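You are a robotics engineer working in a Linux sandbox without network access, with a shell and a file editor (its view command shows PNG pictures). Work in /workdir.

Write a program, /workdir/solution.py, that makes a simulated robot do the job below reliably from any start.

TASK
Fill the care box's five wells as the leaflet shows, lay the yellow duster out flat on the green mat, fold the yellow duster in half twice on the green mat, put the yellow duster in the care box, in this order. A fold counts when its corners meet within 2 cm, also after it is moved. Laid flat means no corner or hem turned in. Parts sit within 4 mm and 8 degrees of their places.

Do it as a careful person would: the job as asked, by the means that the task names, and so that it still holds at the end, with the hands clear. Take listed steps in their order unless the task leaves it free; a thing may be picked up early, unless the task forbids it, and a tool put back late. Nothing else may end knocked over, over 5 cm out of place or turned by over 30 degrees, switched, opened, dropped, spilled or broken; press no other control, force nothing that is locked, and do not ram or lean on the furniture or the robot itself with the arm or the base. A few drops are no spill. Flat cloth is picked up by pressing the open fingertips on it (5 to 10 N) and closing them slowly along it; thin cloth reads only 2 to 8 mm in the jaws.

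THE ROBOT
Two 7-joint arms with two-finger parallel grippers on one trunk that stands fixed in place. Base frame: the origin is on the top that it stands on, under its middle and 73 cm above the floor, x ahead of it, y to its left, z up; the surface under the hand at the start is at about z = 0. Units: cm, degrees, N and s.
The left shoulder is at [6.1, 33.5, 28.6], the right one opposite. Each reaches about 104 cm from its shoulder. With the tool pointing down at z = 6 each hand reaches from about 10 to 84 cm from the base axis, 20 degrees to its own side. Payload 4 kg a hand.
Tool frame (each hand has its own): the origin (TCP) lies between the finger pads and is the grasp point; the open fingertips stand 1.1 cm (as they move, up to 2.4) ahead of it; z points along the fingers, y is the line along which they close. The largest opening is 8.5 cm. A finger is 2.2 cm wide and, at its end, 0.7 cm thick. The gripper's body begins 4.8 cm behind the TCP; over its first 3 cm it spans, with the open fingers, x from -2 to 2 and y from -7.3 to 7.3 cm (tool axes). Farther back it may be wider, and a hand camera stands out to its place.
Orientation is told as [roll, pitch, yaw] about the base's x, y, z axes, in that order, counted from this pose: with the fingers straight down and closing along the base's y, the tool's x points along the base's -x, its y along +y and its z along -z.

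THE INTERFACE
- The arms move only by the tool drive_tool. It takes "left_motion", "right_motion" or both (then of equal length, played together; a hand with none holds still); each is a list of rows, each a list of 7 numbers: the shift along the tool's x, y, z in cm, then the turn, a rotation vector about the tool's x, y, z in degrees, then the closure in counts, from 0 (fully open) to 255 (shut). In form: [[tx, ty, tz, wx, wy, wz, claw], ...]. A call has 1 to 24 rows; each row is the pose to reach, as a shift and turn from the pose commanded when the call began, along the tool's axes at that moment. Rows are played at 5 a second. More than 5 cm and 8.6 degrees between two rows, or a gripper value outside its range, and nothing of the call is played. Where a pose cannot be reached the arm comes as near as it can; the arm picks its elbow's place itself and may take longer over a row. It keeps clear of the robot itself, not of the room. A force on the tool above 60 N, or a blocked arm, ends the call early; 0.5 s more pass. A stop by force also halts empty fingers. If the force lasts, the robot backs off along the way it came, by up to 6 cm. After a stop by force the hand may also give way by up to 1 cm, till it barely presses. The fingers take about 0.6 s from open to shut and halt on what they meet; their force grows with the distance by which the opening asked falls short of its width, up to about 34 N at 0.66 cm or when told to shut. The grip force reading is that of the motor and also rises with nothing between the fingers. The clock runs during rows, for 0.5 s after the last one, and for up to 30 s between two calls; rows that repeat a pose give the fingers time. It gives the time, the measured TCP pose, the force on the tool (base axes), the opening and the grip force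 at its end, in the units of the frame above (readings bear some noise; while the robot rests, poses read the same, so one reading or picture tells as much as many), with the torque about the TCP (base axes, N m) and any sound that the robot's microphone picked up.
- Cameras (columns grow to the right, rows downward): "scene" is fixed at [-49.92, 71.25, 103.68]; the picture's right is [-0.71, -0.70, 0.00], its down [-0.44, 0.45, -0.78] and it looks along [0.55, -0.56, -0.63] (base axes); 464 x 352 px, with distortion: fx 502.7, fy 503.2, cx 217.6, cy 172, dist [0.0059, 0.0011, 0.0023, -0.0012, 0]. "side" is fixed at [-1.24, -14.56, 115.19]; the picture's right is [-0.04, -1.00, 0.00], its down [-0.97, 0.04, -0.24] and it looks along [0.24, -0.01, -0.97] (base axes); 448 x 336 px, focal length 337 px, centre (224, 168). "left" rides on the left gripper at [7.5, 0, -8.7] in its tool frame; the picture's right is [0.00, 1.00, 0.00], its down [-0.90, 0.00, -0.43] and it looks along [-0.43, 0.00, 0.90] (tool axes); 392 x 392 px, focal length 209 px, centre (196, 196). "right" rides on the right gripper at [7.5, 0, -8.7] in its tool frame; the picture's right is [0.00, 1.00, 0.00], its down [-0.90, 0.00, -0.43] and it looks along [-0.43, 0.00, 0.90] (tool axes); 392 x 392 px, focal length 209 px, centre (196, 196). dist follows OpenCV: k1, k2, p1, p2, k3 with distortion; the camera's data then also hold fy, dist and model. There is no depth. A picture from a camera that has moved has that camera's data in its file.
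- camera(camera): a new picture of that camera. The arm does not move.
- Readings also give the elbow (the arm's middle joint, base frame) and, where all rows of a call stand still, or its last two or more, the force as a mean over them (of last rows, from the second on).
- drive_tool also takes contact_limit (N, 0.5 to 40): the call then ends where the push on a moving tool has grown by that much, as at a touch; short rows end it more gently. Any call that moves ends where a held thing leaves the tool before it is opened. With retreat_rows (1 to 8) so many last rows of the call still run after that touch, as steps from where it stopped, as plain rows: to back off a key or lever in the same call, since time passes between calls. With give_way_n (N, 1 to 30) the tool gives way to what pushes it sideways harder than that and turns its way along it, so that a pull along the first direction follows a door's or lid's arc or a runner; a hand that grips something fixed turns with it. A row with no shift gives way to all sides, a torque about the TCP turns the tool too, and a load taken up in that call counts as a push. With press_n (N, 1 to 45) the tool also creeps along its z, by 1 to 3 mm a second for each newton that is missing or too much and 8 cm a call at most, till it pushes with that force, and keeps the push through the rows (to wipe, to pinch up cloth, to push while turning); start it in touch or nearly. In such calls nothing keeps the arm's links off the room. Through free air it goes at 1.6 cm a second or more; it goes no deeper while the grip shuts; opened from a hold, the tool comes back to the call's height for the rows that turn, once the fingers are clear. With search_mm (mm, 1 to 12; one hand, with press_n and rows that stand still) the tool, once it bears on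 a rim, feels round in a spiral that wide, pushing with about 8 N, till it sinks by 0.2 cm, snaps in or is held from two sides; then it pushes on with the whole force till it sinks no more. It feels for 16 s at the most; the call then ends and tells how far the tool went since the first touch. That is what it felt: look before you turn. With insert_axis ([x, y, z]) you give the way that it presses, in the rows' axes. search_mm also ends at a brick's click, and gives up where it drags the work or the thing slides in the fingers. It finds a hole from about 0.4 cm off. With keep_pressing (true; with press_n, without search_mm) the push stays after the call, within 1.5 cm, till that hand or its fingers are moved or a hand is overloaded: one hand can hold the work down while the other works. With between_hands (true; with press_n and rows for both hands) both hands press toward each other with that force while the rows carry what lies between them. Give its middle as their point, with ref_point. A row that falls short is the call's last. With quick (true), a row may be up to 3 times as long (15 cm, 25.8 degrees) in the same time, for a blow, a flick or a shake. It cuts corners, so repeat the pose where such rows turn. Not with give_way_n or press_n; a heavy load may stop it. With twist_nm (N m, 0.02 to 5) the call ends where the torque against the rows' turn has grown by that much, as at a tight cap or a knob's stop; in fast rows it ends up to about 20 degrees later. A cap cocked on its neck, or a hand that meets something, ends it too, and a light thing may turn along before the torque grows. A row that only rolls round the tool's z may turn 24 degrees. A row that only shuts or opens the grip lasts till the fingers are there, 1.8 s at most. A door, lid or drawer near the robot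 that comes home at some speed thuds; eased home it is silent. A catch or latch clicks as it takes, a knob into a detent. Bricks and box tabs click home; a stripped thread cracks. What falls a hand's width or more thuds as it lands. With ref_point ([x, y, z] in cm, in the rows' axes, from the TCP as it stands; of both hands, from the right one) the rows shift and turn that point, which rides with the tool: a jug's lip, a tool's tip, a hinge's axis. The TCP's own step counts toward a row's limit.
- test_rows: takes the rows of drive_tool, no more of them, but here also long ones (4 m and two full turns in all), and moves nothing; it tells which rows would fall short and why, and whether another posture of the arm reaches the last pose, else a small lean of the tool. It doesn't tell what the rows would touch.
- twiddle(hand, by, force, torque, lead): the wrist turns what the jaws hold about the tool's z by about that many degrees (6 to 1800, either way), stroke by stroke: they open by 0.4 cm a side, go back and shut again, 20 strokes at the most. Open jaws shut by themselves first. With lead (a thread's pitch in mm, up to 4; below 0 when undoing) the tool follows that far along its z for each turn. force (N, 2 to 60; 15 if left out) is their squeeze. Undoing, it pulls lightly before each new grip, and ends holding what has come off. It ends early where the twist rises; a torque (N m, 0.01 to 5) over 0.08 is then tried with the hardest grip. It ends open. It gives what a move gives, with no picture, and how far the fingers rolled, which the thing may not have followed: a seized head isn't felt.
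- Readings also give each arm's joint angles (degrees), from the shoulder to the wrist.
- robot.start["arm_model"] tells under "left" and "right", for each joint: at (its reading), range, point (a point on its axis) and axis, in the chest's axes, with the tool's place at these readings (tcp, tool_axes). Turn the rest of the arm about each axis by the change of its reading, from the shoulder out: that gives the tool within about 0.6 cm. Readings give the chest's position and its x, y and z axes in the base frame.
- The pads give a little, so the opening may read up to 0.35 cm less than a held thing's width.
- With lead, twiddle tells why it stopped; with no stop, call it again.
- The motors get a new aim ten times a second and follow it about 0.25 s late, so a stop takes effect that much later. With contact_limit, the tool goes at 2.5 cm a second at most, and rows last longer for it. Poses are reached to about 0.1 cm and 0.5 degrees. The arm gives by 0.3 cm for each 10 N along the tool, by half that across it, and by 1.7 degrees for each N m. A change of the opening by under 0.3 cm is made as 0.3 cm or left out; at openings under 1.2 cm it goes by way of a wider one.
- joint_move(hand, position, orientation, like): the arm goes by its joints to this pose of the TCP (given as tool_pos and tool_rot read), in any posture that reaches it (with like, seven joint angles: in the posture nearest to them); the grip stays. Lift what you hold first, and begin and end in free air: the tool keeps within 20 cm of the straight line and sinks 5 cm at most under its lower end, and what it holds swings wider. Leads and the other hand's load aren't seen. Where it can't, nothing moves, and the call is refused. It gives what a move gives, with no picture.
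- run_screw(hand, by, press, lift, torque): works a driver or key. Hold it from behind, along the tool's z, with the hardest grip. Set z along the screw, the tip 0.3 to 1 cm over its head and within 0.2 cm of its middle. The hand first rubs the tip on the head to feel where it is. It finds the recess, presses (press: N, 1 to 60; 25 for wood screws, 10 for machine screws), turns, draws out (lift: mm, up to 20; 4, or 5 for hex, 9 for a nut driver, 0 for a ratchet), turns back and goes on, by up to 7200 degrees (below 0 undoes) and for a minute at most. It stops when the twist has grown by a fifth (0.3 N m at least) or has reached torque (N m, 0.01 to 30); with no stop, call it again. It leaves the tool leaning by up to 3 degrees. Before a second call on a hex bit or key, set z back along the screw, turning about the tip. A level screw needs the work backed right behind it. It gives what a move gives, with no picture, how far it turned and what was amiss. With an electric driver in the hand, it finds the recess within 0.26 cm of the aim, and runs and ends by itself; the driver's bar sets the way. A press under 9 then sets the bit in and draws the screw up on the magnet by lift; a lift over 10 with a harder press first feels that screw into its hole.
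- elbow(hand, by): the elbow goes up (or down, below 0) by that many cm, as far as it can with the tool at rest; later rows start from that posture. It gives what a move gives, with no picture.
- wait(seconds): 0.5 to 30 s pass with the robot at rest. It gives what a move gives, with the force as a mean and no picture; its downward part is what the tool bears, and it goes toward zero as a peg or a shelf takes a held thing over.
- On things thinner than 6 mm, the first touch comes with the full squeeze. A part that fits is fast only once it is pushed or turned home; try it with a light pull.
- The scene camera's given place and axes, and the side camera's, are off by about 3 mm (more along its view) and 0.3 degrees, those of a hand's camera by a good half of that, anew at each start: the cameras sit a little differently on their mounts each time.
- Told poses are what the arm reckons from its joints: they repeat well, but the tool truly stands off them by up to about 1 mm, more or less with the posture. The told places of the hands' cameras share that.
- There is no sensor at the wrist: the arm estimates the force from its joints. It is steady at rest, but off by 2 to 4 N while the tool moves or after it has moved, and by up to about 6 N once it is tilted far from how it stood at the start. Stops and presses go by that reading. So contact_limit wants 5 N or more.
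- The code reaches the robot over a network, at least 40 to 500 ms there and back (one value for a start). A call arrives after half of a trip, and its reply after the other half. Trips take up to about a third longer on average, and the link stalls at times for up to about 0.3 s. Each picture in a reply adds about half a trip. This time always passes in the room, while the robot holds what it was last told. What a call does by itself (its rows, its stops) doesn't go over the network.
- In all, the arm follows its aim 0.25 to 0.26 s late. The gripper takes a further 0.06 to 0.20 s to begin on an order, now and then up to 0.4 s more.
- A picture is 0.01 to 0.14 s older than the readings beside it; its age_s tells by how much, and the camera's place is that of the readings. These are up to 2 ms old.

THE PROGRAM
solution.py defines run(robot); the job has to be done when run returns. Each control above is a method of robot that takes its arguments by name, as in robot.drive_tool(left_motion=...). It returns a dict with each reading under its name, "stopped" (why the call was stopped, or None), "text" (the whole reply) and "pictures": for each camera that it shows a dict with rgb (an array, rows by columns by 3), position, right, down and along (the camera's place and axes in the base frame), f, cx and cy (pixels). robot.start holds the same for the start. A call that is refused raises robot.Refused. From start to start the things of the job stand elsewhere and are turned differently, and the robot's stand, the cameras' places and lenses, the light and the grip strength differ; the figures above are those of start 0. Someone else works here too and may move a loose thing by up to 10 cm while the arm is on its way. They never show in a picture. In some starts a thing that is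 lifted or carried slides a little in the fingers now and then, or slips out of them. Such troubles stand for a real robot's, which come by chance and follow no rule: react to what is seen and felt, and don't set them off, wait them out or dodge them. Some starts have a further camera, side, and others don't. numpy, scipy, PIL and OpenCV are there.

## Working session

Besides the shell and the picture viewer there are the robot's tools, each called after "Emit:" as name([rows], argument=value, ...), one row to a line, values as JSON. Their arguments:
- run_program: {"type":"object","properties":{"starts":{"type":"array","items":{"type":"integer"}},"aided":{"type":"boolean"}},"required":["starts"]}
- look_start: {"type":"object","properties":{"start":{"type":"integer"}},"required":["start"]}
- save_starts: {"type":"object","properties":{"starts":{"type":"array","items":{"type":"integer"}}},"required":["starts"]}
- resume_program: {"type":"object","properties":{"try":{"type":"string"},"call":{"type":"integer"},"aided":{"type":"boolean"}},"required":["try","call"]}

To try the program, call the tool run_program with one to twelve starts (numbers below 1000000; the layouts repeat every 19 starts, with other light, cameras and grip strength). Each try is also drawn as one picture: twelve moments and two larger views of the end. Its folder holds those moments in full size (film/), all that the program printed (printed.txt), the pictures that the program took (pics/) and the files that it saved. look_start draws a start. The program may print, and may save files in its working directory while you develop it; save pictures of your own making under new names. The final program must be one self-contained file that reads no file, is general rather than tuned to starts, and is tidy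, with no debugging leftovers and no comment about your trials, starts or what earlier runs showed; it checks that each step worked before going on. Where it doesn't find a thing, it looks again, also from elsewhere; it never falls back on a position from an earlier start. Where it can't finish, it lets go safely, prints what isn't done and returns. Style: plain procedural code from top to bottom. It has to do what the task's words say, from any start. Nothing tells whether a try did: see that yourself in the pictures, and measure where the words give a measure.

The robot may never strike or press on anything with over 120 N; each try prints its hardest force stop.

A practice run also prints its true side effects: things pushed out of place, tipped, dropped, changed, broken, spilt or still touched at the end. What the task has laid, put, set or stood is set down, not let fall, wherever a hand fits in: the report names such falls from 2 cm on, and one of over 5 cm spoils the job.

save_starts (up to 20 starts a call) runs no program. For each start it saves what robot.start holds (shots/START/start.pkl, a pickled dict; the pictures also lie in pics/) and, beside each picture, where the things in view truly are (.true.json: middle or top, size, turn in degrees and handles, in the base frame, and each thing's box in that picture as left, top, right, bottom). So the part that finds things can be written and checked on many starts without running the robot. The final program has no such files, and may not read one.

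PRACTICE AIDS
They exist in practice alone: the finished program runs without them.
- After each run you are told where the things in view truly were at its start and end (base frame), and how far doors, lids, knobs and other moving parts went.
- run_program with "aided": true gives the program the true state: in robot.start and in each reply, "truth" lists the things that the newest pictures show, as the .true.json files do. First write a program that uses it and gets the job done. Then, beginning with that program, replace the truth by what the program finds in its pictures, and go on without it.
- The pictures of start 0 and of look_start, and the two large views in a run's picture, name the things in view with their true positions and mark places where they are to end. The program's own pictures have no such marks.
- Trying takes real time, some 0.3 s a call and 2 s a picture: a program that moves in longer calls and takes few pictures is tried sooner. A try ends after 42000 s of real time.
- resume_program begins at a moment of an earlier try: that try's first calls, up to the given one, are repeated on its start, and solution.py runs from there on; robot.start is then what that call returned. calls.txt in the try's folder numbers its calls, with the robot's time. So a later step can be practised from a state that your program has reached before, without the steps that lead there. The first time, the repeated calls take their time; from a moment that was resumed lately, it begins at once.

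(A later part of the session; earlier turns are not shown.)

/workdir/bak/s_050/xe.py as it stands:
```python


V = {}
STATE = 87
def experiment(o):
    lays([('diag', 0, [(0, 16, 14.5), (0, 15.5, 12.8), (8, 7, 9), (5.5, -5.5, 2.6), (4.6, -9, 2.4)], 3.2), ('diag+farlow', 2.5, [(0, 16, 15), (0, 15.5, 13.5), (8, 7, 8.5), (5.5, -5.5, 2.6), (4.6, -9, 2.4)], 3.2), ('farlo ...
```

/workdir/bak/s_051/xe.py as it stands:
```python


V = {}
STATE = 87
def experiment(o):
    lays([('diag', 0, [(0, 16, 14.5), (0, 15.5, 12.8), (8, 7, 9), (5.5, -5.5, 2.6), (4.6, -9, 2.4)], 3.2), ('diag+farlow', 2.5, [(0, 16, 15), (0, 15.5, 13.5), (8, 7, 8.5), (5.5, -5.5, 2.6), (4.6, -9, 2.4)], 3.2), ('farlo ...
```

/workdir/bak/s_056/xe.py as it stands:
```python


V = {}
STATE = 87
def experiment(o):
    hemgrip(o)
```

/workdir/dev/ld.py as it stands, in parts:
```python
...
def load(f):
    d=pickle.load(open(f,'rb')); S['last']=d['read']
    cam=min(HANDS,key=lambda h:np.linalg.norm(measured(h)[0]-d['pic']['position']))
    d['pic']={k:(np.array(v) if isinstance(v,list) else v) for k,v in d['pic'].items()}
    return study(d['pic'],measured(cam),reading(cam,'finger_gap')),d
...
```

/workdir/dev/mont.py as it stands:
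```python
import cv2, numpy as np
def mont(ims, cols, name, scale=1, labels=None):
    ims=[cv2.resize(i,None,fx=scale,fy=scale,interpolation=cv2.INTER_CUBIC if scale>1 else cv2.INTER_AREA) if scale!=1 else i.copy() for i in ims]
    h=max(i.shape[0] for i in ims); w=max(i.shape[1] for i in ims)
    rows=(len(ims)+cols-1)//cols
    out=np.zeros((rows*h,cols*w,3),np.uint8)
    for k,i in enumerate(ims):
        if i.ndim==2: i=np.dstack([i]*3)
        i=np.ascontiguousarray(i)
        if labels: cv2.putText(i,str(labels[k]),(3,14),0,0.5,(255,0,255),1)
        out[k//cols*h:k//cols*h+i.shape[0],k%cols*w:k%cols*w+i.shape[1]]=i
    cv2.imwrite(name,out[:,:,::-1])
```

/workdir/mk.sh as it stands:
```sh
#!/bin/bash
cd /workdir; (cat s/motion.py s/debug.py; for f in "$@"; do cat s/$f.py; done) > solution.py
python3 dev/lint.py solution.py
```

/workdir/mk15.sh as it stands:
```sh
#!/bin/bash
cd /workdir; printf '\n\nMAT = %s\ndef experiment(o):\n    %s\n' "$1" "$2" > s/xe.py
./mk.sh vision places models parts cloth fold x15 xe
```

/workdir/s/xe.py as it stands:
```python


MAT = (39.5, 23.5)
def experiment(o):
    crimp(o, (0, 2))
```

```bash
cd /workdir; cat s/cloth.py
```

```text
# ---------------------------------------------------------------- seeing the duster

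SIDE = 31.2                                 # of the duster
NEAREST = 15.0                              # hanging cloth is clear of the robot's feet from here on
THIN, TWO_LAYERS = 0.1, 0.34                # the least that the jaws read on it
CELL, PACE = 0.2, 0.25                      # grain of a top view; step along an outline


def on_mat(x, y, z=0):
    return S['mat'][0] + turn(UP, S['mat'][1]) @ [x, y, z]


def on_cloth(place, layers=1):
    return at(place, floor_under(place[None])[0] + 0.25 * layers - 0.1)


def yellow(rgb):
    r, g, b = np.moveaxis(blur(rgb, 0.8), -1, 0)
    excess = (r + g) / 2 - b
    purity = excess / (r + 10)
    core = (purity > 0.45) & (g > 0.65 * r) & (g < 1.05 * r) & (excess > 40)
    if core.sum() < 50:
        return core
    return (r > 0.97 * g) & (g > 0.65 * r) & ((excess > 0.5 * np.median(excess[core])) | (purity > 0.42) & (excess > 25))


def trace(pic, centre, z=0.4):
    """The duster in a picture: its outline counterclockwise, how creased it looks along that, and whether all is in view."""
    steps = np.arange(-44, 44, CELL)
    places = np.stack(np.meshgrid(centre[0] + steps, centre[1] + steps, [z], indexing='ij'), axis=-1)[:, :, 0]
    uv = project(pic, places)
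    rgb, shown = sample(pic['rgb'].astype(np.float32), uv), sample(pic['open'], uv) > 0.9
    mask = cv2.morphologyEx((yellow(rgb) & shown).astype(np.uint8), cv2.MORPH_CLOSE, np.ones((3, 3)))
    loop = max(cv2.findContours(mask, cv2.RETR_EXTERNAL, cv2.CHAIN_APPROX_NONE)[0], key=cv2.contourArea, default=None)
    if loop is None or cv2.contourArea(loop) * CELL ** 2 < 60:
        return None
    inner = cv2.erode(cv2.drawContours(np.zeros_like(mask), [loop], 0, 1, -1), np.ones((5, 5))).astype(np.float32)

    def local_mean(image, cm):
        return blur(image * inner, cm / CELL) / (blur(inner, cm / CELL) + 1e-6)

    tone = np.log(rgb + 25)
    creases = local_mean(sum(np.abs(local_mean(t, 0.3) - local_mean(t, 1.2)) for t in (tone[..., 1], tone[..., 2])), 2)
    cells = tuple(loop[::-1, 0, ::-1].T)
    line = ndimage.gaussian_filter1d(np.column_stack([places[cells], creases[cells]]), 1.5, axis=0, mode='wrap')
    line = line if area(line) > 0 else line[::-1]
    run = np.cumsum(np.linalg.norm((line - np.roll(line, 1, 0))[:, :2], axis=1))
    line = np.stack([np.interp(np.arange(0, run[-1], PACE), run, column, period=run[-1]) for column in line.T], axis=1)
    return dict(outline=line[:, :3] * [1, 1, 0], creases=line[:, 3], whole=cv2.erode(shown * np.uint8(1), np.ones((5, 5)))[cells].all())


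def area(outline):
    return float(np.sum(outline[:, 0] * np.roll(outline[:, 1], -1) - outline[:, 1] * np.roll(outline[:, 0], -1)) / 2)


def bends(outline, near, far):
    """At each point of an outline: the inner angle between the stretches near to far cm either way, and its middle heading."""
    back, on = (np.roll(outline, s * int(far / PACE), 0) - np.roll(outline, s * int(near / PACE), 0) for s in (1, -1))
    angle = np.degrees(np.arctan2(np.cross(on, back)[:, 2], (on * back).sum(axis=1))) % 360
    return angle, np.degrees(np.arctan2(on[:, 1], on[:, 0])) + angle / 2


def tips(outline):
    angle = bends(outline, 0, 2)[0]
    return np.flatnonzero((angle == ndimage.minimum_filter1d(angle, 21, mode='wrap')) & (angle < 145))


def rectangle(outline):
    """The least rectangle round an outline: its middle, its yaw, its depth along that and its width."""
    yaw = (cv2.minAreaRect(outline[:, :2].astype(np.float32))[2] + 45) % 90 - 45
    local = outline @ turn(UP, yaw)
    return turn(UP, yaw) @ (local.max(axis=0) + local.min(axis=0)) / 2, yaw, *np.ptp(local, axis=0)[:2]


def corners(outline):
    """Where the lines along an outline's four sides meet: far left, near left, near right, far right."""
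    ends = np.linalg.norm(frame(*rectangle(outline), 0, 99)[:, None] - outline, axis=2).argmin(axis=1)
    lines = []
    for a, b in zip(np.roll(ends, 1), ends):
        run = outline[(a + np.arange(10, max((b - a) % len(outline) - 10, 12))) % len(outline), :2]
        normal = np.linalg.svd(run - run.mean(axis=0))[2][1]
        lines.append([*normal, -normal @ run.mean(axis=0)])
    meets = np.cross(lines, np.roll(lines, -1, 0))
    return meets / (meets[:, 2:] + 1e-9) * [1, 1, 0]


def measures(outline):
    """An outline's sides (far, left, near, right), and how far it stays from each of their corners."""
    points = corners(outline)
    return np.linalg.norm(points - np.roll(points, 1, 0), axis=1), np.linalg.norm(points[:, None] - outline, axis=2).min(axis=1)


def lies_on_mat(outline):
    return np.abs((outline - S['mat'][0]) @ turn(UP, S['mat'][1]))[:, :2].max() < 21


def stand_by(hand):
    """Takes a hand off the mat."""
    if hand == 'left':
        park(hand)
    else:
        travel(hand, leaning(hand, at([24, S['mat'][0][1] - 36], 24), 0))


def look_at_duster(centre, height=52, hand='left', tag='look'):
    """The whole duster from above. Looks from other places till it is in view."""
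    z, elsewhere = max(centre[2], 0.4), [on_mat(-4, 26), on_mat(0, 0), on_mat(2, -30), on_mat(10, 24), on_mat(-16, 40)]
    for attempt in range(8):
        stand_by(other(hand))
        pose = eye_pose(hand, at(centre, height), 0, 8)
        shape = pose and travel(hand, pose) and trace(picture(hand, tag), centre, z)
        if shape and (shape['whole'] or attempt > 2):
            du(tag); log('area %.0f' % area(shape['outline']), 'sides, cuts', *(m.round(1) for m in measures(shape['outline'])))  #D
            for either in HANDS:
                straighten(either)
            return shape
        log('LOOK AGAIN', centre, bool(pose), bool(shape))  #D
        centre = rectangle(shape['outline'])[0] if shape else elsewhere[attempt % len(elsewhere)]
        hand, height = 'left' if centre[1] > on_mat(0, -20)[1] else 'right', min(height + 10, 52)
    raise Failed('the duster is nowhere to be seen')


# ---------------------------------------------------------------- holding cloth

def at_tips(tip, R):
    """The pose in which the lowest edge of the fingertips is at the height of tip."""
    return tip - TIP * R[:, 2] + 1.1 * abs(R[2, 0]) * UP, R


def leaning(hand, tip, yaw, away=ORIGIN):
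    """A pose for the fingertips, the wrist leaning by the vector away (degrees) and along the arm as its reach needs."""
    base = Rot.from_rotvec(np.cross(UP, away), degrees=True).as_matrix() @ downward(yaw)
    side, best = np.cross(tip - SHOULDER[hand], UP), (-np.inf, None)
    for angle in sorted(range(-44, 70, 2), key=abs):
        pose = at_tips(tip, turn(side, angle) @ base)
        best = max(best, (slack(hand, *pose), pose), key=lambda b: b[0])
        if best[0] > 1:
            break
    return best[1]


def limbs(hand, p, R):
    """Balls (x, y, z, radius) that cover a hand, its camera and its arm."""
    local = np.array([[0, 1.6, 0, 1.6], [0, -1.6, 0, 1.6], [0, 3.5, -5.5, 2.8], [0, -3.5, -5.5, 2.8], [7.5, 0, -10.5, 3.4],
                      *([0, 0, -z, 4.4] for z in (10, 15, 20, 25, WRIST))])
    q = np.radians(posture(hand, p, R)[0])
    wrist = p - WRIST * R[:, 2]
    elbow = SHOULDER[hand] + UPPER_ARM * (np.sin(q[1]) * way(heading(wrist - SHOULDER[hand])) + np.cos(q[1]) * UP)
    return np.vstack([np.column_stack([p + local[:, :3] @ R.T, local[:, 3]]), np.linspace([*wrist, 4.6], [*elbow, 5], 6)[1:],
                      np.linspace([*elbow, 5], [*SHOULDER[hand], 5.5], 7)[1:]])


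def hold_poses(hand, grip, keys, slant=0):
    """A hand's poses for keys (middle, spin, widening) of a pair of hands; grip is its (offset from their middle, yaw).

    The right wrist leans to the right by slant degrees at least.
    """
    offset, yaw = grip
    span, poses = 2 * np.linalg.norm(offset), []
    for middle, spin, more in keys:
        out = turn(UP, spin) @ offset * 2 / max(span, 1)
        tip = middle + out * (span + more) / 2
        across = max(slant, np.clip(1.8 * (tip[1] - 12), 0, 36) * np.clip((tip[2] - 1.2) / 7, 0, 1) * out[0] ** 2) * (hand == 'right')
        poses.append(leaning(hand, tip, yaw + spin, out * np.clip(1.5 * (25 - span - more), 0, 19) + across * way(-90)))
    return poses


def pinch_choices(hand, spot, middle, keys, points):
    """The ways, as (cost, pose, yaw, balls), for a hand to pinch at a spot and to follow keys.

    A spot is a place, a closing line, how strictly that is meant, and any shifts that the hand is to make there.
    """
    place, closing, strictness, *shifts = spot
    choices = []
    for yaw in closing + 90 + np.arange(0, 360, 15):
        cost = strictness * abs(wrap(2 * (yaw - closing - 90))) / 2
        later = hold_poses(hand, (at(place - middle, 0), yaw), keys) if cost < 100 else None
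        if later is None or any(slack(hand, *pose) < 0 or clearance(*pose, 4, points) < 0.5 for pose in later):
            continue
        rolls = [posture(hand, *pose)[0][6] for pose in later]
        for tilt in (0, 8, -8, 16, -16, 24, -24, 32, -32, 40):
            p, R = at_tips(place, downward(yaw, tilt))
            roll = np.array([posture(hand, p, R)[0][6]] + rolls)
            if (np.abs(np.diff(roll)).max(initial=0) < 170
                    and all(min(slack(hand, p + shift + z * UP, R) for z in (0, 7)) >= 0 and clearance(p + shift, R, 5, points) > 0.5
                            for shift in [ORIGIN] + shifts)):
                strain = abs(tilt) + 0.04 * np.abs(roll).max() + 0.5 * max(0, np.abs(roll).max() - 130)
                choices.append((cost + strain, (p, R), yaw, [limbs(hand, *pose) for pose in [(p, R)] + later]))
    return sorted(choices, key=lambda choice: choice[0])[:70]


def pinch_plans(spots, lift, lay, margin=5):
    """Ways for one hand or both to pinch at spots and to follow the keys of lift and lay clear of each other.

    The cheapest comes first; each of the others has a wrist turned differently.
    """
    middle, points = np.mean([spot[0] for spot in spots.values()], axis=0), obstacles()
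    choices = [pinch_choices(hand, spot, middle, [lift[-1], lay[-1]], points) for hand, spot in spots.items()]
    if not all(choices):
        return
    costs = sum(np.meshgrid(*([choice[0] for choice in c] for c in choices), indexing='ij'))
    yaws = np.array(np.meshgrid(*([choice[2] for choice in c] for c in choices), indexing='ij'))
    if len(choices) == 2:
        a, b = (np.array([choice[3] for choice in c]) for c in choices)
        room = np.array([(np.linalg.norm(balls[:, :, None, :3] - b[:, :, None, :, :3], axis=-1)
                          - balls[:, :, None, 3] - b[:, :, None, :, 3]).min(axis=(1, 2, 3)) for balls in a])
        costs = costs + np.where(room < 1.5, np.inf, 8 * np.maximum(0, margin - room))
    for _ in range(4):
        if costs.min() < np.inf:
            best = {hand: c[k] for hand, c, k in zip(spots, choices, np.unravel_index(np.argmin(costs), costs.shape))}
            yield dict(cost=costs.min(), lift=lift, lay=lay, poses={hand: choice[1] for hand, choice in best.items()},
                       grips={hand: (at(spots[hand][0] - middle, 0), choice[2]) for hand, choice in best.items()})
            costs[np.all([np.abs(wrap(y - choice[2])) < 40 for y, choice in zip(yaws, best.values())], axis=0)] = np.inf


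def reach_down(plan, gap):
    """Sets the fingertips just above the cloth, if the arms can follow the whole plan. Returns whether it did."""
    poses = plan['poses']
    log('GRIPS', *(p + TIP * R[:, 2] for p, R in poses.values()), 'cost %.0f spin %.0f' % (plan['cost'], plan['lift'][-1][1]), *[(round(wrap(g[1])), round(np.degrees(np.arcsin(poses[h][1][2, 0])))) for h, g in plan['grips'].items()])  #D
    ways, points = {}, obstacles()
    for hand, (p, R) in poses.items():
        beside = p + 9 * UP + unit(SHOULDER[hand] * [0, 1, 0]) * 10 * (len(poses) - 1)
        roomy = all(clearance(place, R, 8.5, points) > 1 for place in np.linspace(at(beside, 16), p + 6 * UP, 5))
        path = next(ways_to(hand, (beside if roomy and slack(hand, beside, R) > 0 else p + 9 * UP, R)), None)
        if path is None:
            return False
        ways[hand] = path[:-1] + [(p + 6 * UP, R, claw(gap))]
    return (reachable({hand: path + [poses[hand]] + hold_poses(hand, plan['grips'][hand], plan['lift'])
                       + hold_poses(hand, plan['grips'][hand], plan['lay'], plan.get('slant', 0)) for hand, path in ways.items()})
            and move(ways, hold=2) and move({hand: [(p + 0.3 * UP, R)] for hand, (p, R) in poses.items()}, step=2.5))


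def first_reached(plans, gap):
    return next((plan for plan in plans if reach_down(plan, gap)), None)


def shorter(gap):
    """By how much the fingers reach less far when they are wide open."""
    return 0.215 * max(0, gap - 4.6)


def pinch(hands, gap, force, pinning=None):
    """Presses the open fingertips on the cloth, shuts them along it and lifts a little.

    With pinning, a direction for each hand, the finger on that side stays where it is and the other sweeps up to it.
    """
    for wait in (3, 0, 0):
        gaps = [gap] * wait + list(np.linspace(gap, 0, max(7, int(gap) + 2))[1:]) + [0]
        if play({hand: [(S['aim'][hand][0] + (gap - g) / 2 * (pinning[hand] if pinning else 0) + (shorter(gap) - shorter(g)) * UP,
                         S['aim'][hand][1], claw(g) if g else SHUT) for g in gaps] for hand in hands}, press_n=force):
            break
        gap = max(reading(hand, 'finger_gap') for hand in hands)
    pinched = [reading(hand, 'finger_gap') for hand in hands]  #D
    play({hand: [(measured(hand)[0] + z * UP, S['aim'][hand][1], SHUT) for z in (0.2, 0.2, 0.7, 1.4, 2.2, 2.2)] for hand in hands})
    log('pinched', pinched, [reading(hand, 'finger_gap') for hand in hands], 'gap %.1f F %.0f' % (gap, force))  #D


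def holds_cloth(hands):
    return all(reading(hand, 'finger_gap') > THIN for hand in hands)


def release(hands, gap=4.5):
    play({hand: [(p - min(s, 3) * R[:, 2] + max(s - 3, 0) * UP, R, claw(gap)) for s in (0, 0, 0, 1, 3, 6, 10)]
          for hand, (p, R) in S['aim'].items() if hand in hands})


def take_cloth(poses, centre, gap, force, least=1.5 * THIN):
    """Pinches the cloth in each hand; one that finds too little tries again nearer to centre. Returns whether all hold some."""
    pinch(list(poses), gap, force)
    for hand, (p, R) in poses.items():
        for attempt in (1, 2, 3):
            if reading(hand, 'finger_gap') < least:
                stay([hand], [SHUT] + [claw(gap + 0.3 * attempt)] * 3, [-1.2, -1.2, -1.2, 0.5])
                move({hand: [(p + 0.4 * attempt * way(heading(centre - p - TIP * R[:, 2])) + 0.3 * UP, R)]}, step=1)
                pinch([hand], gap + 0.3 * attempt, force + 2)
    if holds_cloth(poses):
        return True
    release(list(poses))
    return False


def swing(grips, keys, step=4.5, slant=0, **options):
    """Takes the hands through keys (middle, spin, widening), also if one loses the cloth. Returns whether they got through."""
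< truncated lines 284-286 >
.../ 20, abs(b[2] - a[2]) / 6, 0.1)))
        fine += [[u + (v - u) * (k + 1) / count for u, v in zip(a, b)] for k in range(count)]
    ways = {hand: hold_poses(hand, grip, fine, slant) for hand, grip in grips.items()}
    for _ in range(3):
        if move(ways, step=step, **options):
            return True
        if 'left the tool' not in S['last']['text'] or 'contact_limit' in options:
            break
        nearest = np.argmin(sum(np.linalg.norm([p - S['aim'][hand][0] for p, R in ways[hand]], axis=1) for hand in ways))
        ways = {hand: path[nearest:] for hand, path in ways.items()}
    return False


def lift_keys(start, top, spin, more=0):
    """Keys from the table up to top, turning by spin on the way."""
    return [(at(start, 8), 0, 0), (at(0.7 * start + 0.3 * top, 0.75 * top[2] + 1), 0.3 * spin, 0),
            (at(0.3 * start + 0.7 * top, top[2] + 1), 0.7 * spin, more), (top, spin, more)]


def lay_way(end, toward, length, run):
    """Places through which the top of a hanging cloth goes, so that its lower hem trails and it comes to lie straight."""
    return [at(end - s * way(toward), z) for s, z in ((run, length + 2.5), (run - 1, length + 0.9), (run - 9, length - 1.5), (3.5, 2.6), (0, 1.1))]


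def lay_plans(spots, places, spin, more=0, margin=5):
    start = np.mean([spot[0] for spot in spots.values()], axis=0)
    return pinch_plans(spots, lift_keys(start, places[0], spin, more), [(place, spin, more) for place in places[1:]], margin)


def lay(grips, keys, slant=0):
    """Draws the hanging cloth down onto the table."""
    if not swing(grips, keys, 3.2, slant):
        swing(grips, keys[-1:], 3.2)


# ---------------------------------------------------------------- spreading the duster

def tip_spot(outline, index):
    """A place for a pinch just inside a point of the outline, and the heading inward there."""
    angle, inward = (values[index] for values in bends(outline, 0.75, 4))
    depth = np.clip(1.7 / np.sin(np.radians(min(angle, 180)) / 2), 1.9, 3)
    return on_cloth(outline[index] + depth * way(inward)), inward


def hem_spot(outline, index, sense, depth, strictness):
    """A spot for a pinch across the edge that leaves a point of the outline counterclockwise (sense 1) or clockwise.

    It lies beyond where that edge gets straight, because a corner that is turned in stays so once it has been squeezed.
    """
    angle = bends(outline, 0.75, 4)[0][index]
    if angle < 65:
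        place, inward = tip_spot(outline, index)
        return place, inward, 0.3
    edge = outline[(index + sense * np.arange(48)) % len(outline)]
    depths = [sense * np.cross(unit(edge[k + 25] - edge[k]), edge[:k + 26] - edge[k])[:, 2] for k in range(22)]
    first = next((k for k, d in enumerate(depths) if np.abs(d[k:]).max() < 0.4 and d[0] >= 0.07 * k), 0)
    run = edge[first + 4:first + 20]
    along = unit(run[-4:].mean(axis=0) - run[:4].mean(axis=0))
    inward = sense * np.cross(UP, along)
    start = run.mean(axis=0) + along * (along @ (edge[first] - run.mean(axis=0)))
    aside = 2.3 if first > 2 or angle > 100 else np.clip(1.7 + depth / np.tan(np.radians(angle)), 1.7, 3)
    return on_cloth(start + aside * along + depth * inward), heading(inward), strictness


def thin_ends(shape):
    """Points of the outline that stand out and look like one layer; the best first."""
    outline = shape['outline']
    merit = np.linalg.norm(outline - outline.mean(axis=0), axis=1) - 200 * shape['creases']
    merit -= [max([0] + [9 - dist(point, place) for place in S['held']]) for point in outline]
    peaks = np.flatnonzero(merit == ndimage.maximum_filter1d(merit, 41, mode='wrap'))
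    near = [min(tips(outline), key=lambda k: dist(outline[k], outline[peak]), default=peak) for peak in peaks]
    return [k if dist(outline[k], outline[peak]) < 3 else peak
            for _, k, peak in sorted(zip(-merit[peaks], near, peaks))]


def leave_hem(hands, toward):
    """Opens the jaws on a hem that they have laid. If they are square to it they first tip it outward."""
    square = holds_cloth(hands) and all(abs(S['aim'][hand][1][:, 1] @ way(toward)) > 0.9 for hand in hands)
    tipping = turn(way(toward - 90), 25 * square)
    move({hand: [at_tips(at(p + TIP * R[:, 2], 1.05), tipping @ R)] for hand, (p, R) in S['aim'].items() if hand in hands}, step=0.7)
    out = tipping @ way(toward) * square
    play({hand: [(p + gap / 2 * out + z * UP, R, claw(gap)) for gap, z in zip([1.5, 3] + [4.5] * 6, (0, 0, 0, 0, 1, 3, 6, 10))]
          for hand, (p, R) in S['aim'].items() if hand in hands})


def drag_out(shape):
    """Hangs the duster from one point and trails it across the mat, so that a corner comes last. Returns whether it did."""
    outline = shape['outline']
    places = [on_mat(2, y, z) for y, z in ((33, 45), (25, 41), (14, 32), (-10, 3), (-13, 2.3))]
    for index in thin_ends(shape)[:4]:
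        spots = [hem_spot(outline, index, sense, 2.3, 0.5) for sense in (1, -1)]
        plans = [dict(plan, cost=plan['cost'] + extra) for spot in spots for spin, extra in ((wrap(90 - spot[1]), 0), (0, 25))
                 for plan in lay_plans({'left': spot}, places, spin)]
        plan = first_reached(sorted(plans, key=lambda plan: plan['cost'])[:5], 3.6)
        if plan:
            S.update(held=[outline[index]], trail=90, repeats=0)
            if not take_cloth(plan['poses'], outline.mean(axis=0), 3.6, 7):
                return False
            swing(plan['grips'], plan['lift'], hold=1)
            lay(plan['grips'], plan['lay'])
            leave_hem(['left'], -90)
            S['held'] = [places[-1]]
            return True
    return False


def hem_pairs(shape):
    """Stretches (cost, from, to) of the outline that may be a hem, with a corner at one end at least; the likeliest first."""
    outline, count, ends = shape['outline'], len(shape['outline']), tips(shape['outline'])
    doubt = 100 * shape['creases'] + 10
    doubt[ends] += np.minimum(0.3 * np.abs(bends(outline, 0, 2)[0][ends] - 100), 9) - 10
    depth = outline @ way(S['trail'])
    doubt[ends] -= 4 * (depth[ends] > depth.max() - 3)
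    pairs = set()
    for a in ends:
        for sense in (1, -1):
            options = []
            for steps in range(int(14 / PACE), min(int(40 / PACE), count // 2)):
                run = (a + sense * np.arange(steps + 1)) % count
                b, chord = run[-1], outline[run[-1]] - outline[a]
                span = np.linalg.norm(chord)
                if 15 < span < 33.5 and (b in ends or steps % 6 == 0):
                    bulge = sense * np.cross(outline[run] - outline[a], chord / span)[:, 2]
                    held = sum(any(dist(outline[k], place) < 7 for place in S['held']) for k in (a, b))
                    parallel = abs(chord @ way(S['trail'])) < 0.5 * span
                    cost = (doubt[a] + doubt[b] + 0.5 * min(doubt[a], doubt[b]) + 3 * bulge.max() - 3 * bulge.min()
                            + max(0, 30.5 - span) + (0, 0, 12)[held] + 5 * S['repeats'] * parallel * (span < 29.5)
                            + 15 * sum(dist(outline[k], place) < 5 for k in (a, b) for place in S['missed']))
                    options.append((round(cost, 1), *(a, b)[::sense]))
            pairs.update(sorted(options)[:1])
    return sorted(pairs)


def hem_plans(outline, a, b, depth):
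    """The ways for both hands to take a stretch of the outline and to lay the duster out behind it, the stretch leading."""
    out = heading(outline[b] - outline[a]) - 90
    spots = [hem_spot(outline, k, sense, depth, 0.8 if area(outline) > 0.55 * SIDE ** 2 else 0.5) for k, sense in ((a, 1), (b, -1))]
    span = dist(spots[0][0], spots[1][0])
    length = float(np.hypot(27.7, max(0, 27 - span)))
    for toward, (right, left) in ((0, spots), (180, spots[::-1])):
        spin = wrap(toward - out)
        x = max(on_mat(13.5, 0)[0], NEAREST + length + 9) if toward == 0 else max(on_mat(-13.5, 0)[0], NEAREST + 6)
        places = lay_way(at([x, on_mat(0, max(span, 24) / 2 - 14)[1]], 0), toward, length, length + 9)
        for plan in lay_plans({'left': left, 'right': right}, places, spin) if abs(spin) < 125 else ():
            yield dict(plan, cost=plan['cost'] + 0.1 * abs(spin), span=span, toward=toward, ends=outline[[a, b]])


def draw_taut(plan):
    """Moves the left hand away from the right one till the cloth pulls on that. Returns by how much."""
    top, spin, _ = plan['lift'][-1]
    most, rest = 33 - plan['span'], reading('right', 'wrist_force')[1]
    p, R = measured('left')
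    for _ in range(3):
        done = swing({'left': plan['grips']['left']}, [(top + most / 2 * way(90), spin, most)], step=0.5, contact_limit=5)
        pull = reading('right', 'wrist_force')[1] - rest
        log('pull %.1f' % pull, [reading(h, 'finger_gap') for h in HANDS])  #D
        if done or pull > 1.3 or not holds_cloth(HANDS):
            break
    after = measured('left')
    more = (after[0] + TIP * after[1][:, 2] - p - TIP * R[:, 2])[1]
    log('taut %.1f -> %.1f' % (plan['span'], plan['span'] + more))  #D
    return more - 0.8


def wipe(strokes, force, widening=0):
    """Slides each hand's pressed fingertips along its stroke (place, shift). Returns whether the arms could."""
    spots = {hand: (on_cloth(place), heading(shift), 2 if widening else 0.3, shift) for hand, (place, shift) in strokes.items()}
    keys = [(at(spots['left'][0] + spots['right'][0], 16) / 2, 0, 0)]
    if not first_reached(pinch_plans(spots, keys, keys), 1.3):
        return False
    shares = [0, 0, *np.linspace(0, 1, 10), 1, 1]
    play({hand: [(S['aim'][hand][0] + f * shift - 0.15 * max(0, f * widening - 2.7) * UP, S['aim'][hand][1], claw(1.3 + f * widening))
                 for f in shares] for hand, (_, shift) in strokes.items()}, press_n=force)
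    play({hand: [(measured(hand)[0] + z * UP, R, S['claw'][hand]) for z in (1, 3, 6, 10)] for hand, (p, R) in S['aim'].items()})
    return True


def corner_stroke(outline, index, inset, length):
    points = corners(outline)
    out = unit(points[index] - points.mean(axis=0))
    return points[index] - inset * out, length * out


def smooth_corners(outline):
    """Strokes the corners flat, two at a time: the inner finger stays, the outer one slides out over the corner."""
    insets = np.maximum(5.5, 2 * measures(outline)[1] + 1.5)
    for pair in ((0, 3), (1, 2)):
        wipe({hand: corner_stroke(outline, k, insets[k], 2.75) for hand, k in zip(HANDS, pair)}, 4, 5.5)


def unroll(outline, index):
    """Draws the duster away from a corner that is tucked under, pressing on that so that the mat holds it back."""
    cut, hand = measures(outline)[1][index], HANDS[index // 2]
    place, shift = corner_stroke(outline, index, cut + 1.1, -min(2 * cut + 1.5, 6.5))
    for inset in (3, 6, 9):
        strokes = {hand: (place, shift), other(hand): (corner_stroke(outline, index - 2, inset, 0)[0], shift)}
        if wipe({either: strokes[either] for either in HANDS}, 5):
            break


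def slide_onto_mat(outline):
    """Draws the flat duster toward the middle of the mat by its two leading corners."""
    shift = 0.8 * (S['mat'][0] - corners(outline).mean(axis=0))
    for inset in (2.5, 5, 8):
        if wipe({hand: (corner_stroke(outline, k, inset, 0)[0], shift) for hand, k in zip(HANDS, (0, 3) if shift[0] > 0 else (1, 2))}, 5):
            break


def lay_out(shape, gap, force, inset):
    """Lifts the duster by its likeliest hem, draws that taut and lays the rest out behind it. Returns whether it did."""
    outline, plans = shape['outline'], []
    for cost, a, b in hem_pairs(shape)[:5]:
        if sum(rank < cost for rank, plan in plans) < 6:
            plans += [(cost + 0.08 * plan['cost'], plan) for plan in hem_plans(outline, a, b, gap / 2 + inset)]
    plan = first_reached((plan for _, plan in sorted(plans, key=lambda p: p[0])[:12]), gap)
    if plan is None:
        return False
    log('LAY span %.1f to %d' % (plan['span'], plan['toward']), 'var', gap, force, inset)  #D
    if not take_cloth(plan['poses'], outline.mean(axis=0), gap, force):
        S['missed'] += list(plan['ends'])
        return False
    swing(plan['grips'], plan['lift'], hold=2)
    more = draw_taut(plan) if plan['span'] < 26.8 and holds_cloth(HANDS) else np.clip(27.9 - plan['span'], 0.2, 0.6)
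    du('hang')  #D
    lay(plan['grips'], [(at(place, max(place[2], 2.3)) + more / 2 * way(90), spin, more) for place, spin, _ in plan['lay']])
    du('laid')  #D
    leave_hem(HANDS, plan['toward'])
    S.update(held=[measured(hand)[0] for hand in HANDS], trail=plan['toward'] + 180, missed=[],
             repeats=(S['repeats'] if abs(plan['lift'][-1][1]) < 40 else 0) + 1)
    return True


def flatten(shape, allowance):
    """Smooths a duster that is nearly flat, and mends what little is left. Returns how it lies then and whether that will do."""
    for attempt in range(7):
        outline = shape['outline']
        sides, cuts = measures(outline)
        even = attempt > 0 and sides.min() > 30.1 - allowance and area(outline) > 945 - 25 * allowance
        square = cuts.max() < 0.9 + allowance / 2
        if even and square and lies_on_mat(outline):
            return shape, True
        if sides.min() < 28.5 or area(outline) < 905 or attempt == 6:
            break
        if even and square:
            log('SLIDE')  #D
            slide_onto_mat(outline)
        elif attempt in (1, 3) and not square:
            log('UNROLL', cuts.argmax())  #D
            unroll(outline, cuts.argmax())
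        elif attempt in (0, 2, 4):
            smooth_corners(outline)
        else:
            break
        shape = look_at_duster(on_mat(0, 0), tag='smooth')
    return shape, False


def spread(shape):
    """Lays the duster out flat on the mat. Returns its outline.

    Where a lay brings no gain the jaws had several layers, so the next one takes another bite.
    """
    S.update(missed=[], repeats=0)
    bites = ((4.2, 7, 0.3), (2.8, 5, 0), (3, 4, 1.2))
    lays = stalls = smoothings = 0
    for _ in range(24):
        if area(shape['outline']) > 905 and measures(shape['outline'])[0].min() > 28.5:
            shape, flat = flatten(shape, min(0.2 * smoothings, 0.8))
            if flat:
                return shape['outline']
            smoothings += 1
        if time.time() - T0 > LIMIT: raise Failed('time')  #D
        share = area(shape['outline']) / SIDE ** 2
        hang = share < 0.45 and lays % 4 == 0 or len(S['missed']) > 4
        done = drag_out(shape) if hang else lay_out(shape, *(bites[stalls % 3] if share < 0.7 else (4.2, 7, -0.1)))
        if not done:
            S['missed'] += [ORIGIN]
        elif hang:
            S['missed'] = []
        lays = lays + done if share < 0.45 else 1
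        shape = look_at_duster(on_mat(2, 5 * hang) if done else rectangle(shape['outline'])[0], tag='op')
        stalls = 0 if hang or area(shape['outline']) / SIDE ** 2 > share + 0.15 else stalls + 1
    raise Failed('the duster does not come to lie flat')
```

```bash
cd /workdir; cat s/fold.py; cat s/main.py; cat s/debug.py
```

```text
# ---------------------------------------------------------------- folding and stowing the duster

def lay_crease(plan, trail):
    """Lifts the pinched duster, so that its halves hang together, and lays it down with that crease leading."""
    du('ridge')  #D
    swing(plan['grips'], plan['lift'], step=3.2, hold=1)
    du('hang')  #D
    lay(plan['grips'], plan['lay'], plan.get('slant', 0))
    du('laid')  #D
    S.update(held=[measured(hand)[0] for hand in HANDS], trail=trail)


def fold_once(outline):
    """Folds the flat duster across. The middle of each side is measured from the hem that was not pinched."""
    far_left, near_left, near_right, far_right = corners(outline)
    sense = -np.sign(way(S['trail'])[0])
    left, right = ((far + near) / 2 + unit(far - near) * (sense * max(0, SIDE - dist(far, near)) / 2 - 0.25)
                   for far, near in ((far_left, near_left), (far_right, near_right)))
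    inward, closing = 2 * unit(right - left), heading(left - right) - 90
    spots = {'left': (on_cloth(left + inward), closing, 5), 'right': (on_cloth(right - inward), closing, 5)}
    reach = max(11, NEAREST + 34 - S['mat'][0][0])
    plan = first_reached((plan for end in (on_mat(reach, -3), on_mat(reach - 0.7, -1.5), on_mat(reach, 1)) for margin in (6, 9)
                          for plan in lay_plans(spots, lay_way(end, 0, 14.6, 28), wrap(-closing), 0.2, margin)), 4.6)
    if plan and take_cloth(plan['poses'], (left + right) / 2, 4.6, 10):
        lay_crease(plan, 180)
        release(HANDS, 5)
    return look_at_duster(on_mat(reach - 6.4, -2), 38, tag='fold1')


def crease_plan(left, right, yaw, more):
    """The plan by which two hands that face each other fold the strip. Its ends brush the mat before it comes down."""
    middle = at(left + right, 0) / 2
    places = [on_mat(4.6, y, z) for y, z in ((20, 15), (19, 13.2), (2, 8.6), (-5, 2.6), (-8, 2.4))]
    return dict(cost=0, slant=42, grips={'left': (at(left - middle, 0), yaw), 'right': (at(right - middle, 0), yaw + 180)},
                lift=[(place, spin, more) for place, spin, _ in lift_keys(middle, places[0], -yaw)],
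                lay=[(place, -yaw, more) for place in places[1:]])


def hem_ahead(back):
    """How far ahead of the right fingertips the arch's hem lies, where it rests on the mat beside them."""
    pic, (p, R) = picture('right', 'arch'), measured('right')
    steps, asides = np.arange(-6, 6, 0.05), np.array([-7, -6, -5, -4, 4, 5, 6, 7])
    places = at(p + TIP * R[:, 2], 0.3) + steps[:, None, None] * back + asides[:, None] * np.cross(UP, back)
    cloth = sample(yellow(pic['rgb'].astype(np.float32)) * pic['open'], project(pic, places)) > 0.5
    return np.where(cloth.any(axis=0), steps[cloth.argmax(axis=0)], 6).reshape(2, 4).min(axis=1).min()


def take_arch(back):
    """Shuts the right hand on both layers of the arch. Returns how far it had to advance for that, or None.

    It goes deeper where it finds one layer alone, and comes from one side where the crown props the jaws.
    """
    (p, R), ahead, aside = S['aim']['right'], float(np.clip(hem_ahead(back) + 1.9, -1, 3.8)), 0
    for _ in range(3):
        start = p + ahead * back
        move({'right': [(start, R, claw(6.5))]}, step=1.5, hold=1)
        play({'right': [(start + f * aside * R[:, 1], R, c)
                        for f, c in zip((0, 0.5, 1, 1, 1), (claw(4), claw(2.5), claw(1.3), SHUT, SHUT))]})
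        gap = reading('right', 'finger_gap')
        log('GAPS', [reading(h, 'finger_gap') for h in HANDS], 'ahead %.1f' % ahead); picture('right', 'ridge_r')  #D
        if 0.38 < gap < 0.75:
            return ahead
        play({'right': [(start, R, claw(6.5))] * 3})
        if gap < 0.5:
            ahead = min(ahead + 0.8, 4)
        else:
            aside = -1.5 if aside > 0 else 1.5
    return None


def fold_again(outline):
    """Folds the strip in half.

    The left hand pinches the crease and draws it up and back. That raises both layers of the open side in an arch
    between the open fingers of the right hand, which takes it by its faces.
    """
    far_left, near_left, near_right, far_right = corners(outline)
    far, near = (far_left + far_right) / 2, (near_left + near_right) / 2
    yaw = heading(far - near)
    back, aside, axes = way(yaw), way(yaw + 90), downward(yaw + 180, -20)
    left, right = at(far - 1.25 * back + 0.65 * aside, 0.5), at(near + 1.8 * back + 0.4 * aside, 1.2)
    poses = {'left': at_tips(left, downward(yaw, -9)), 'right': at_tips(right, axes)}
    plan = dict(crease_plan(left, right, yaw, 0), poses=poses)
    if reach_down(plan, 4.4) or repose('right', (poses['right'][0] + [-4, -20, 20], axes)) and reach_down(plan, 4.4):
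        move({'right': [(*poses['right'], claw(6.5))]}, hold=1)
        picture('left', 'down_l')  #D
        if take_cloth({'left': poses['left']}, far, 4.4, 6, TWO_LAYERS):
            picture('left', 'ridge_l')  #D
            p, R = measured('left')
            left, right = p + TIP * R[:, 2], right + 2.7 * back
            move({'left': [at_tips(at(left + draw * back, 5), downward(yaw, -17)) for draw in (0, 2.2)],
                  'right': [at_tips(right + draw * back, axes) for draw in (-2, 0)]}, step=1.5, hold=1)
            du('arch')  #D
            ahead = take_arch(back)
            if ahead is not None and holds_cloth(HANDS):
                lay_crease(crease_plan(left + 2.2 * back, right + ahead * back, yaw, 0.2 + 0.7 * ahead), 90)
                log('GAPS', [reading(h, 'finger_gap') for h in HANDS]); picture('right', 'laid_r')  #D
                release(HANDS, 4)
                return look_at_duster(on_mat(3, -4, 0.7), 30, 'right', tag='fold2')
        release(HANDS, 4)
    return look_at_duster(on_mat(4, -2), 42, tag='fold2')


def is_folded(outline, depth, width, allowance):
    """Whether an outline is that of layers that lie on each other."""
    sides, cuts = measures(outline)
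    return np.abs(sides - [width, depth, width, depth] - 0.5).max() < 0.9 + allowance and cuts.max() < 1.05 + allowance


def trail(outline, places, tag):
    """Takes the packet by the middle of its second crease and trails it through places, which also squares its layers."""
    _, _, near_right, far_right = corners(outline)
    yaw = heading(far_right - near_right)
    place = on_cloth((far_right + near_right) / 2 + 0.85 * way(yaw + 90), 3)
    plan = dict(cost=0, poses={'right': leaning('right', place, yaw, 7 * way(yaw - 90))}, grips={'right': (ORIGIN, yaw)},
                lift=[(at(place, 6), 0, 0)], lay=[(p, S['box'][1] - yaw, 0) for p in places])
    if reach_down(plan, 3.1):
        pinch(['right'], 3.1, 8, {'right': way(yaw + 90)})
        du('taken'); picture('right', 'ridge_s')  #D
        if reading('right', 'finger_gap') > TWO_LAYERS:
            swing(plan['grips'], plan['lift'] + plan['lay'], step=2.5)
            du('carried'); picture('right', 'carried')  #D
        release(['right'], 5)
    return look_at_duster(at(places[-1] + 6 * way(90), floor_under(places[-1][None])[0] + 0.55), 32, 'right', tag=tag)


def lies_in_box(outline):
    local = (outline - in_box([3.1, 0, 0])) @ turn(UP, S['box'][1])
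    return (np.abs(local[:, :2]) < [10.3, 11.9]).all()


def put_duster_away():
    """Spreads, folds and stows the duster. Where a step goes wrong it begins again with the spreading."""
    shape = look_at_duster(on_mat(-8, 33), 46, tag='heap')
    S.update(held=[], trail=90)
    for allowance in (0, 0.1, 0.2, 0.3, 0.4, 0.5):
        S['done'] = 1
        outline = spread(shape)
        log('RESULT flat')  #D
        S['done'] = 2
        shape = fold_once(outline)
        pairs('fold1')  #D
        if not is_folded(shape['outline'], SIDE / 2, SIDE, allowance):
            continue
        shape = fold_again(shape['outline'])
        pairs('fold2')  #D
        for _ in range(3):
            if is_folded(shape['outline'], SIDE / 2, SIDE / 2, allowance + 0.1) and lies_on_mat(shape['outline']):
                S['done'] = 3
                shape = trail(shape['outline'], [in_box([3.1, y, z]) for y, z in ((10, 8), (0, 7), (-4, 4), (-6, 2.4))], 'stow')
                pairs('stow')  #D
                if is_folded(shape['outline'], SIDE / 2, SIDE / 2, allowance) and lies_in_box(shape['outline']):
                    return
    raise Failed('the duster does not stay folded')




# ---------------------------------------------------------------- the job

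STEPS = ('fill the wells', 'lay the duster out flat', 'fold it twice', 'put it in the box')


def let_go_safely():
    """Lowers whatever a hand still holds till it rests, opens the hand and lifts it clear."""
    for hand in HANDS:
        p, R = S['aim'][hand] = measured(hand)
        gap = reading(hand, 'finger_gap')
        if S['claw'][hand] == SHUT and gap > THIN:
            move({hand: [(at(p, TIP + 1), R)]}, step=0.5, contact_limit=6)
            let_go(hand, min(gap + 2, 8.5))
        move({hand: [raised(S['aim'][hand], 20)]})


def run(robot):
    begin(robot)
    try:
        fill_wells()
        put_duster_away()
        log('DONE')  #D
    except (Failed, robot.Refused) as trouble:
        log('FAILED', trouble)  #D
        print(f"Not done: {', '.join(STEPS[S['done']:])} ({trouble}).")
        let_go_safely()
import pickle, time
np.set_printoptions(precision=2, suppress=True, linewidth=200)
LIMIT = 1700; T0 = time.time(); S.update(calls=0, n=0, truth={})
def log(*a):
    with open('log.txt', 'a') as f:
        print('[%5.1f|%4.0f|%d]' % (S['last']['clock'], time.time() - T0, S['calls']), *a, file=f)
def said(r):
    return [l for l in r['text'].split('\n') if not l.startswith(('left_', 'right_', 'chest', 'clock', 'truth'))]
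def keep(r, cam, tag):
    S['calls'] += 1; S['n'] += 1
    for t in r.get('truth') or []: S['truth'][t['name'] + (' top' if 'top' in t else '')] = t
    pickle.dump({'pic': r['pictures'][cam], 'truth': r.get('truth'), 'read': {k: v for k, v in S['last'].items() if k not in ('pictures', 'truth', 'text')}}, open('p%02d_%s.pkl' % (S['n'], tag or cam), 'wb'))
def show(h, tag=''):
    r = S['last']
    log(tag, h, r[h + '_tool_pos'], 'F', r[h + '_wrist_force'], 'gap', r[h + '_finger_gap'], 'gf', r[h + '_grip_force'], 'q', np.round(r[h + '_joint angles']).astype(int))
def shows(hands, tag=''):
    for h in hands: show(h, tag)
def true(name):
    for t in S['last'].get('truth') or []: S['truth'][t['name'] + (' top' if 'top' in t else '')] = t
    return S['truth'].get(name)
def du(tag=''):
    t = true('yellow duster')
    if t: log(tag, 'duster', t['own_corners'], t['top_z'], t['lies_open'])
NAMES = {'jar': 'beeswax jar', 'bottle': 'oak oil bottle', 'green pot': 'green touch-up pot', 'blue pot': 'blue touch-up pot', 'cork': 'cork block'}
def told(name):
    t = true(NAMES[name])
    log('found', name, S['parts'][name], t and (t['centre'], t['yaw'], t['tilt']), np.round(S['fit'][:2], 2))


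def pairs(tag):
    t = true('yellow duster')
    if t:
        C = np.array(t['own_corners']); log('RESULT', tag, sorted(round(float(np.linalg.norm(C[i] - C[j])), 1) for i in range(4) for j in range(i)))
```

Emit:
resume_program(try="056_start116", call=75, aided=true)

```text
start 116: the program ran to its end; ended at 174 s after 13 calls; force stops 0; side effects: none; picture: runs/057_start116/film.png
truly, at the start (base frame, cm): oak oil bottle middle [4.2, -15.2, 5.3], turned 3.0 degrees; beeswax jar middle [20.5, -6.7, 2.4], turned -96.0 degrees; green touch-up pot middle [11.3, 6.7, 2.8], turned -121.0 degrees; blue touch-up pot middle [10.2, -4.6, 2.8], turned 34.0 degrees; cork block middle [19.7, -15.2, 3.5], turned -5.0 degrees; yellow duster middle [36.1, 59.7, 1.5], its own corners [[44.3, 60.2, 0.1], [35.4, 55.1, 0.1], [23.4, 60.8, 0.1], [39.6, 67.0, -4.5]], 32% lying open; green mat top [39.5, 23.5, 0.2], turned -90.0 degrees; care box top [44.1, -13.5, 0.8], turned -90.0 degrees; care box middle [41.0, -13.5, 1.8], turned -90.0 degrees; care leaflet middle [65.4, -19.0, 13.3], turned -90.0 degrees
truly, at the end (base frame, cm): oak oil bottle middle [4.2, -15.2, 5.3], turned 3.0 degrees; beeswax jar middle [20.5, -6.7, 2.4], turned -96.0 degrees; green touch-up pot middle [11.3, 6.7, 2.8], turned -121.0 degrees; blue touch-up pot middle [10.2, -4.6, 2.8], turned 34.0 degrees; cork block middle [19.7, -15.2, 3.5], turned -5.0 degrees; yellow duster middle [38.6, 24.9, 0.4], its own corners [[22.9, 41.0, 0.3], [54.1, 40.1, 1.2], [54.4, 9.1, 0.3], [23.0, 9.7, 0.9]], 100% lying open; green mat top [39.5, 23.5, 0.2], turned -90.0 degrees; care box top [44.1, -13.5, 0.8], turned -90.0 degrees; care box middle [41.0, -13.5, 1.8], turned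 -90.0 degrees
```

```bash
cd /workdir; ls runs | tail -3; cat runs/057*/log.txt; ls runs/057*/
```

```text
056_start115
056_start116
057_start116
[160.9|1162|1] start    FL1 [53.9 39.8  1.5] NL0 [22.8 41.   0.3] NR3 [23.   9.6  1.3] FR2 [54.4  9.1  0.3]
[160.9|1162|1] [31.25 31.23 31.21 30.83] [0.49 0.11 0.11 0.44]
[160.9|1162|1] GRIPS [51.57 37.57  0.35] [26.07 12.17  0.35] cost 5 spin 0 (-45, 0) (135, 0)
[169.6|1209|5] hover    FL1 [54.2 40.5  0.7] NL0 [22.8 41.   0.3] NR3 [22.9  9.5  0.9] FR2 [54.4  9.1  0.3]
[172.6|1242|8] arched   FL1 [53.6 39.8  0.2] NL0 [22.9 41.   0.3] NR3 [23.7 10.2  0.3] FR2 [54.4  9.1  0.3]
[172.6|1244|10] [2.65, 2.52]
[174.1|1254|11] lifted   FL1 [54.1 40.1  1.2] NL0 [22.9 41.   0.3] NR3 [23.   9.7  0.9] FR2 [54.4  9.1  0.3]
calls.txt
film
film.png
log.txt
p01_start.pkl
p02_hover_l.pkl
p03_hover_r.pkl
p04_arch_l.pkl
p05_arch_r.pkl
p06_off_l.pkl
p07_off_r.pkl
pics
printed.txt
solution.py
```

```bash
cd /workdir; cat dev/t31.py; python3 - <<'E'
import pickle, numpy as np, cv2
from PIL import Image
ims=[]
for n in ['p02_hover_l','p04_arch_l','p06_off_l','p03_hover_r','p05_arch_r','p07_off_r']:
    d=pickle.load(open(f'runs/057_start116/{n}.pkl','rb'))
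    ims.append(d['pic']['rgb'])
Image.fromarray(np.vstack([np.hstack(ims[:3]),np.hstack(ims[3:])])).save('v/a.png')
E
```

```text
import sys,glob,pickle,cv2; sys.path.insert(0,'dev')
from mont import mont
fs=[f for d in sys.argv[1].split('+') for f in sorted(glob.glob('runs/'+d+'*/p[0-9]*.pkl')) if any(t in f.split('/')[-1] for t in sys.argv[2].split(','))]
x0,y0,x1,y1=map(int,sys.argv[5].split(','))
mont([cv2.resize(pickle.load(open(f,'rb'))['pic']['rgb'][y0:y1,x0:x1].copy(),None,fx=float(sys.argv[4]),fy=float(sys.argv[4]),interpolation=cv2.INTER_CUBIC) for f in fs],int(sys.argv[3]),'v/a.png',1,labels=[f.split('start')[1][:2]+' '+f.split('/')[-1][:-4] for f in fs])
```

View /workdir/v/a.png

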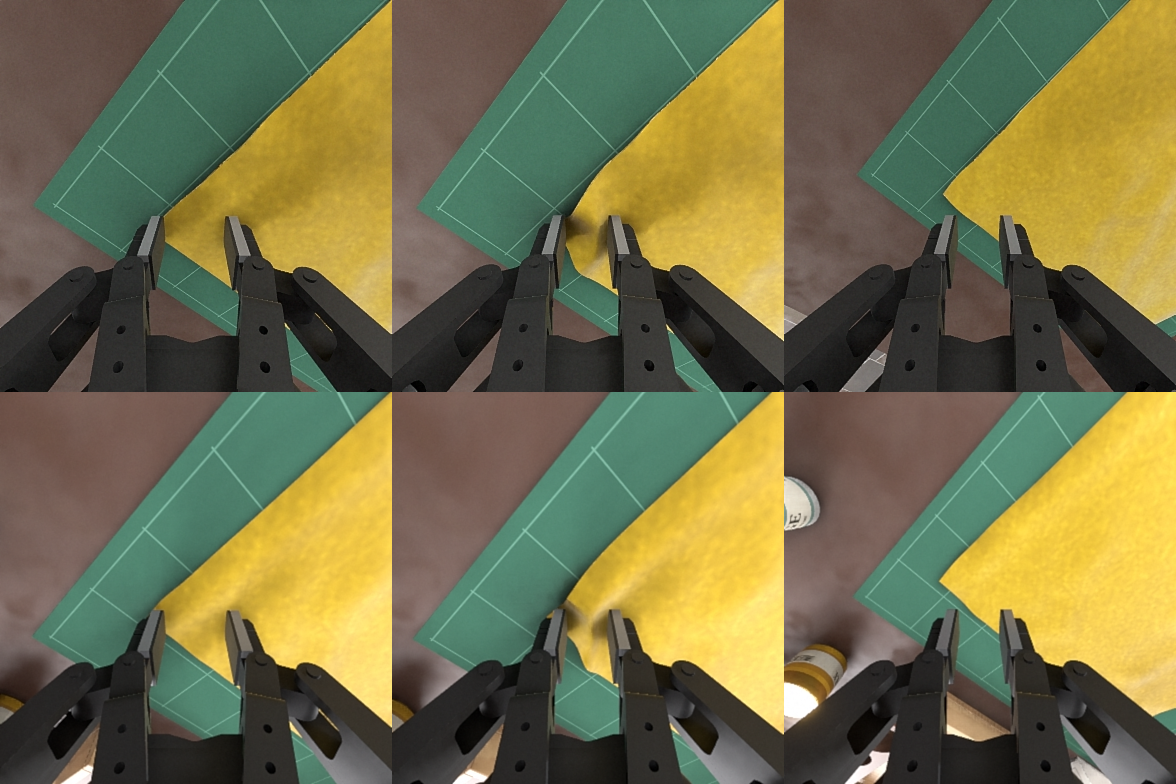

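```bash
cd /workdir; ./mk15.sh "(39.5, 23.5)" "crimp(o, (0, 2), by=2.3)"
```

```text
(no output)
```

Emit:
resume_program(try="056_start116", call=75, aided=true)

```text
start 116: the program ran to its end; ended at 174 s after 13 calls; force stops 0; side effects: none; picture: runs/058_start116/film.png
truly, at the start (base frame, cm): oak oil bottle middle [4.2, -15.2, 5.3], turned 3.0 degrees; beeswax jar middle [20.5, -6.7, 2.4], turned -96.0 degrees; green touch-up pot middle [11.3, 6.7, 2.8], turned -121.0 degrees; blue touch-up pot middle [10.2, -4.6, 2.8], turned 34.0 degrees; cork block middle [19.7, -15.2, 3.5], turned -5.0 degrees; yellow duster middle [36.1, 59.7, 1.5], its own corners [[44.3, 60.2, 0.1], [35.4, 55.1, 0.1], [23.4, 60.8, 0.1], [39.6, 67.0, -4.5]], 32% lying open; green mat top [39.5, 23.5, 0.2], turned -90.0 degrees; care box top [44.1, -13.5, 0.8], turned -90.0 degrees; care box middle [41.0, -13.5, 1.8], turned -90.0 degrees; care leaflet middle [65.4, -19.0, 13.3], turned -90.0 degrees
truly, at the end (base frame, cm): oak oil bottle middle [4.2, -15.2, 5.3], turned 3.0 degrees; beeswax jar middle [20.5, -6.7, 2.4], turned -96.0 degrees; green touch-up pot middle [11.3, 6.7, 2.8], turned -121.0 degrees; blue touch-up pot middle [10.2, -4.6, 2.8], turned 34.0 degrees; cork block middle [19.7, -15.2, 3.5], turned -5.0 degrees; yellow duster middle [38.6, 24.9, 0.4], its own corners [[23.0, 41.1, 0.3], [54.1, 40.1, 1.1], [54.4, 9.1, 0.3], [23.3, 9.9, 0.9]], 100% lying open; green mat top [39.5, 23.5, 0.2], turned -90.0 degrees; care box top [44.1, -13.5, 0.8], turned -90.0 degrees; care box middle [41.0, -13.5, 1.8], turned -90.0 degrees
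```

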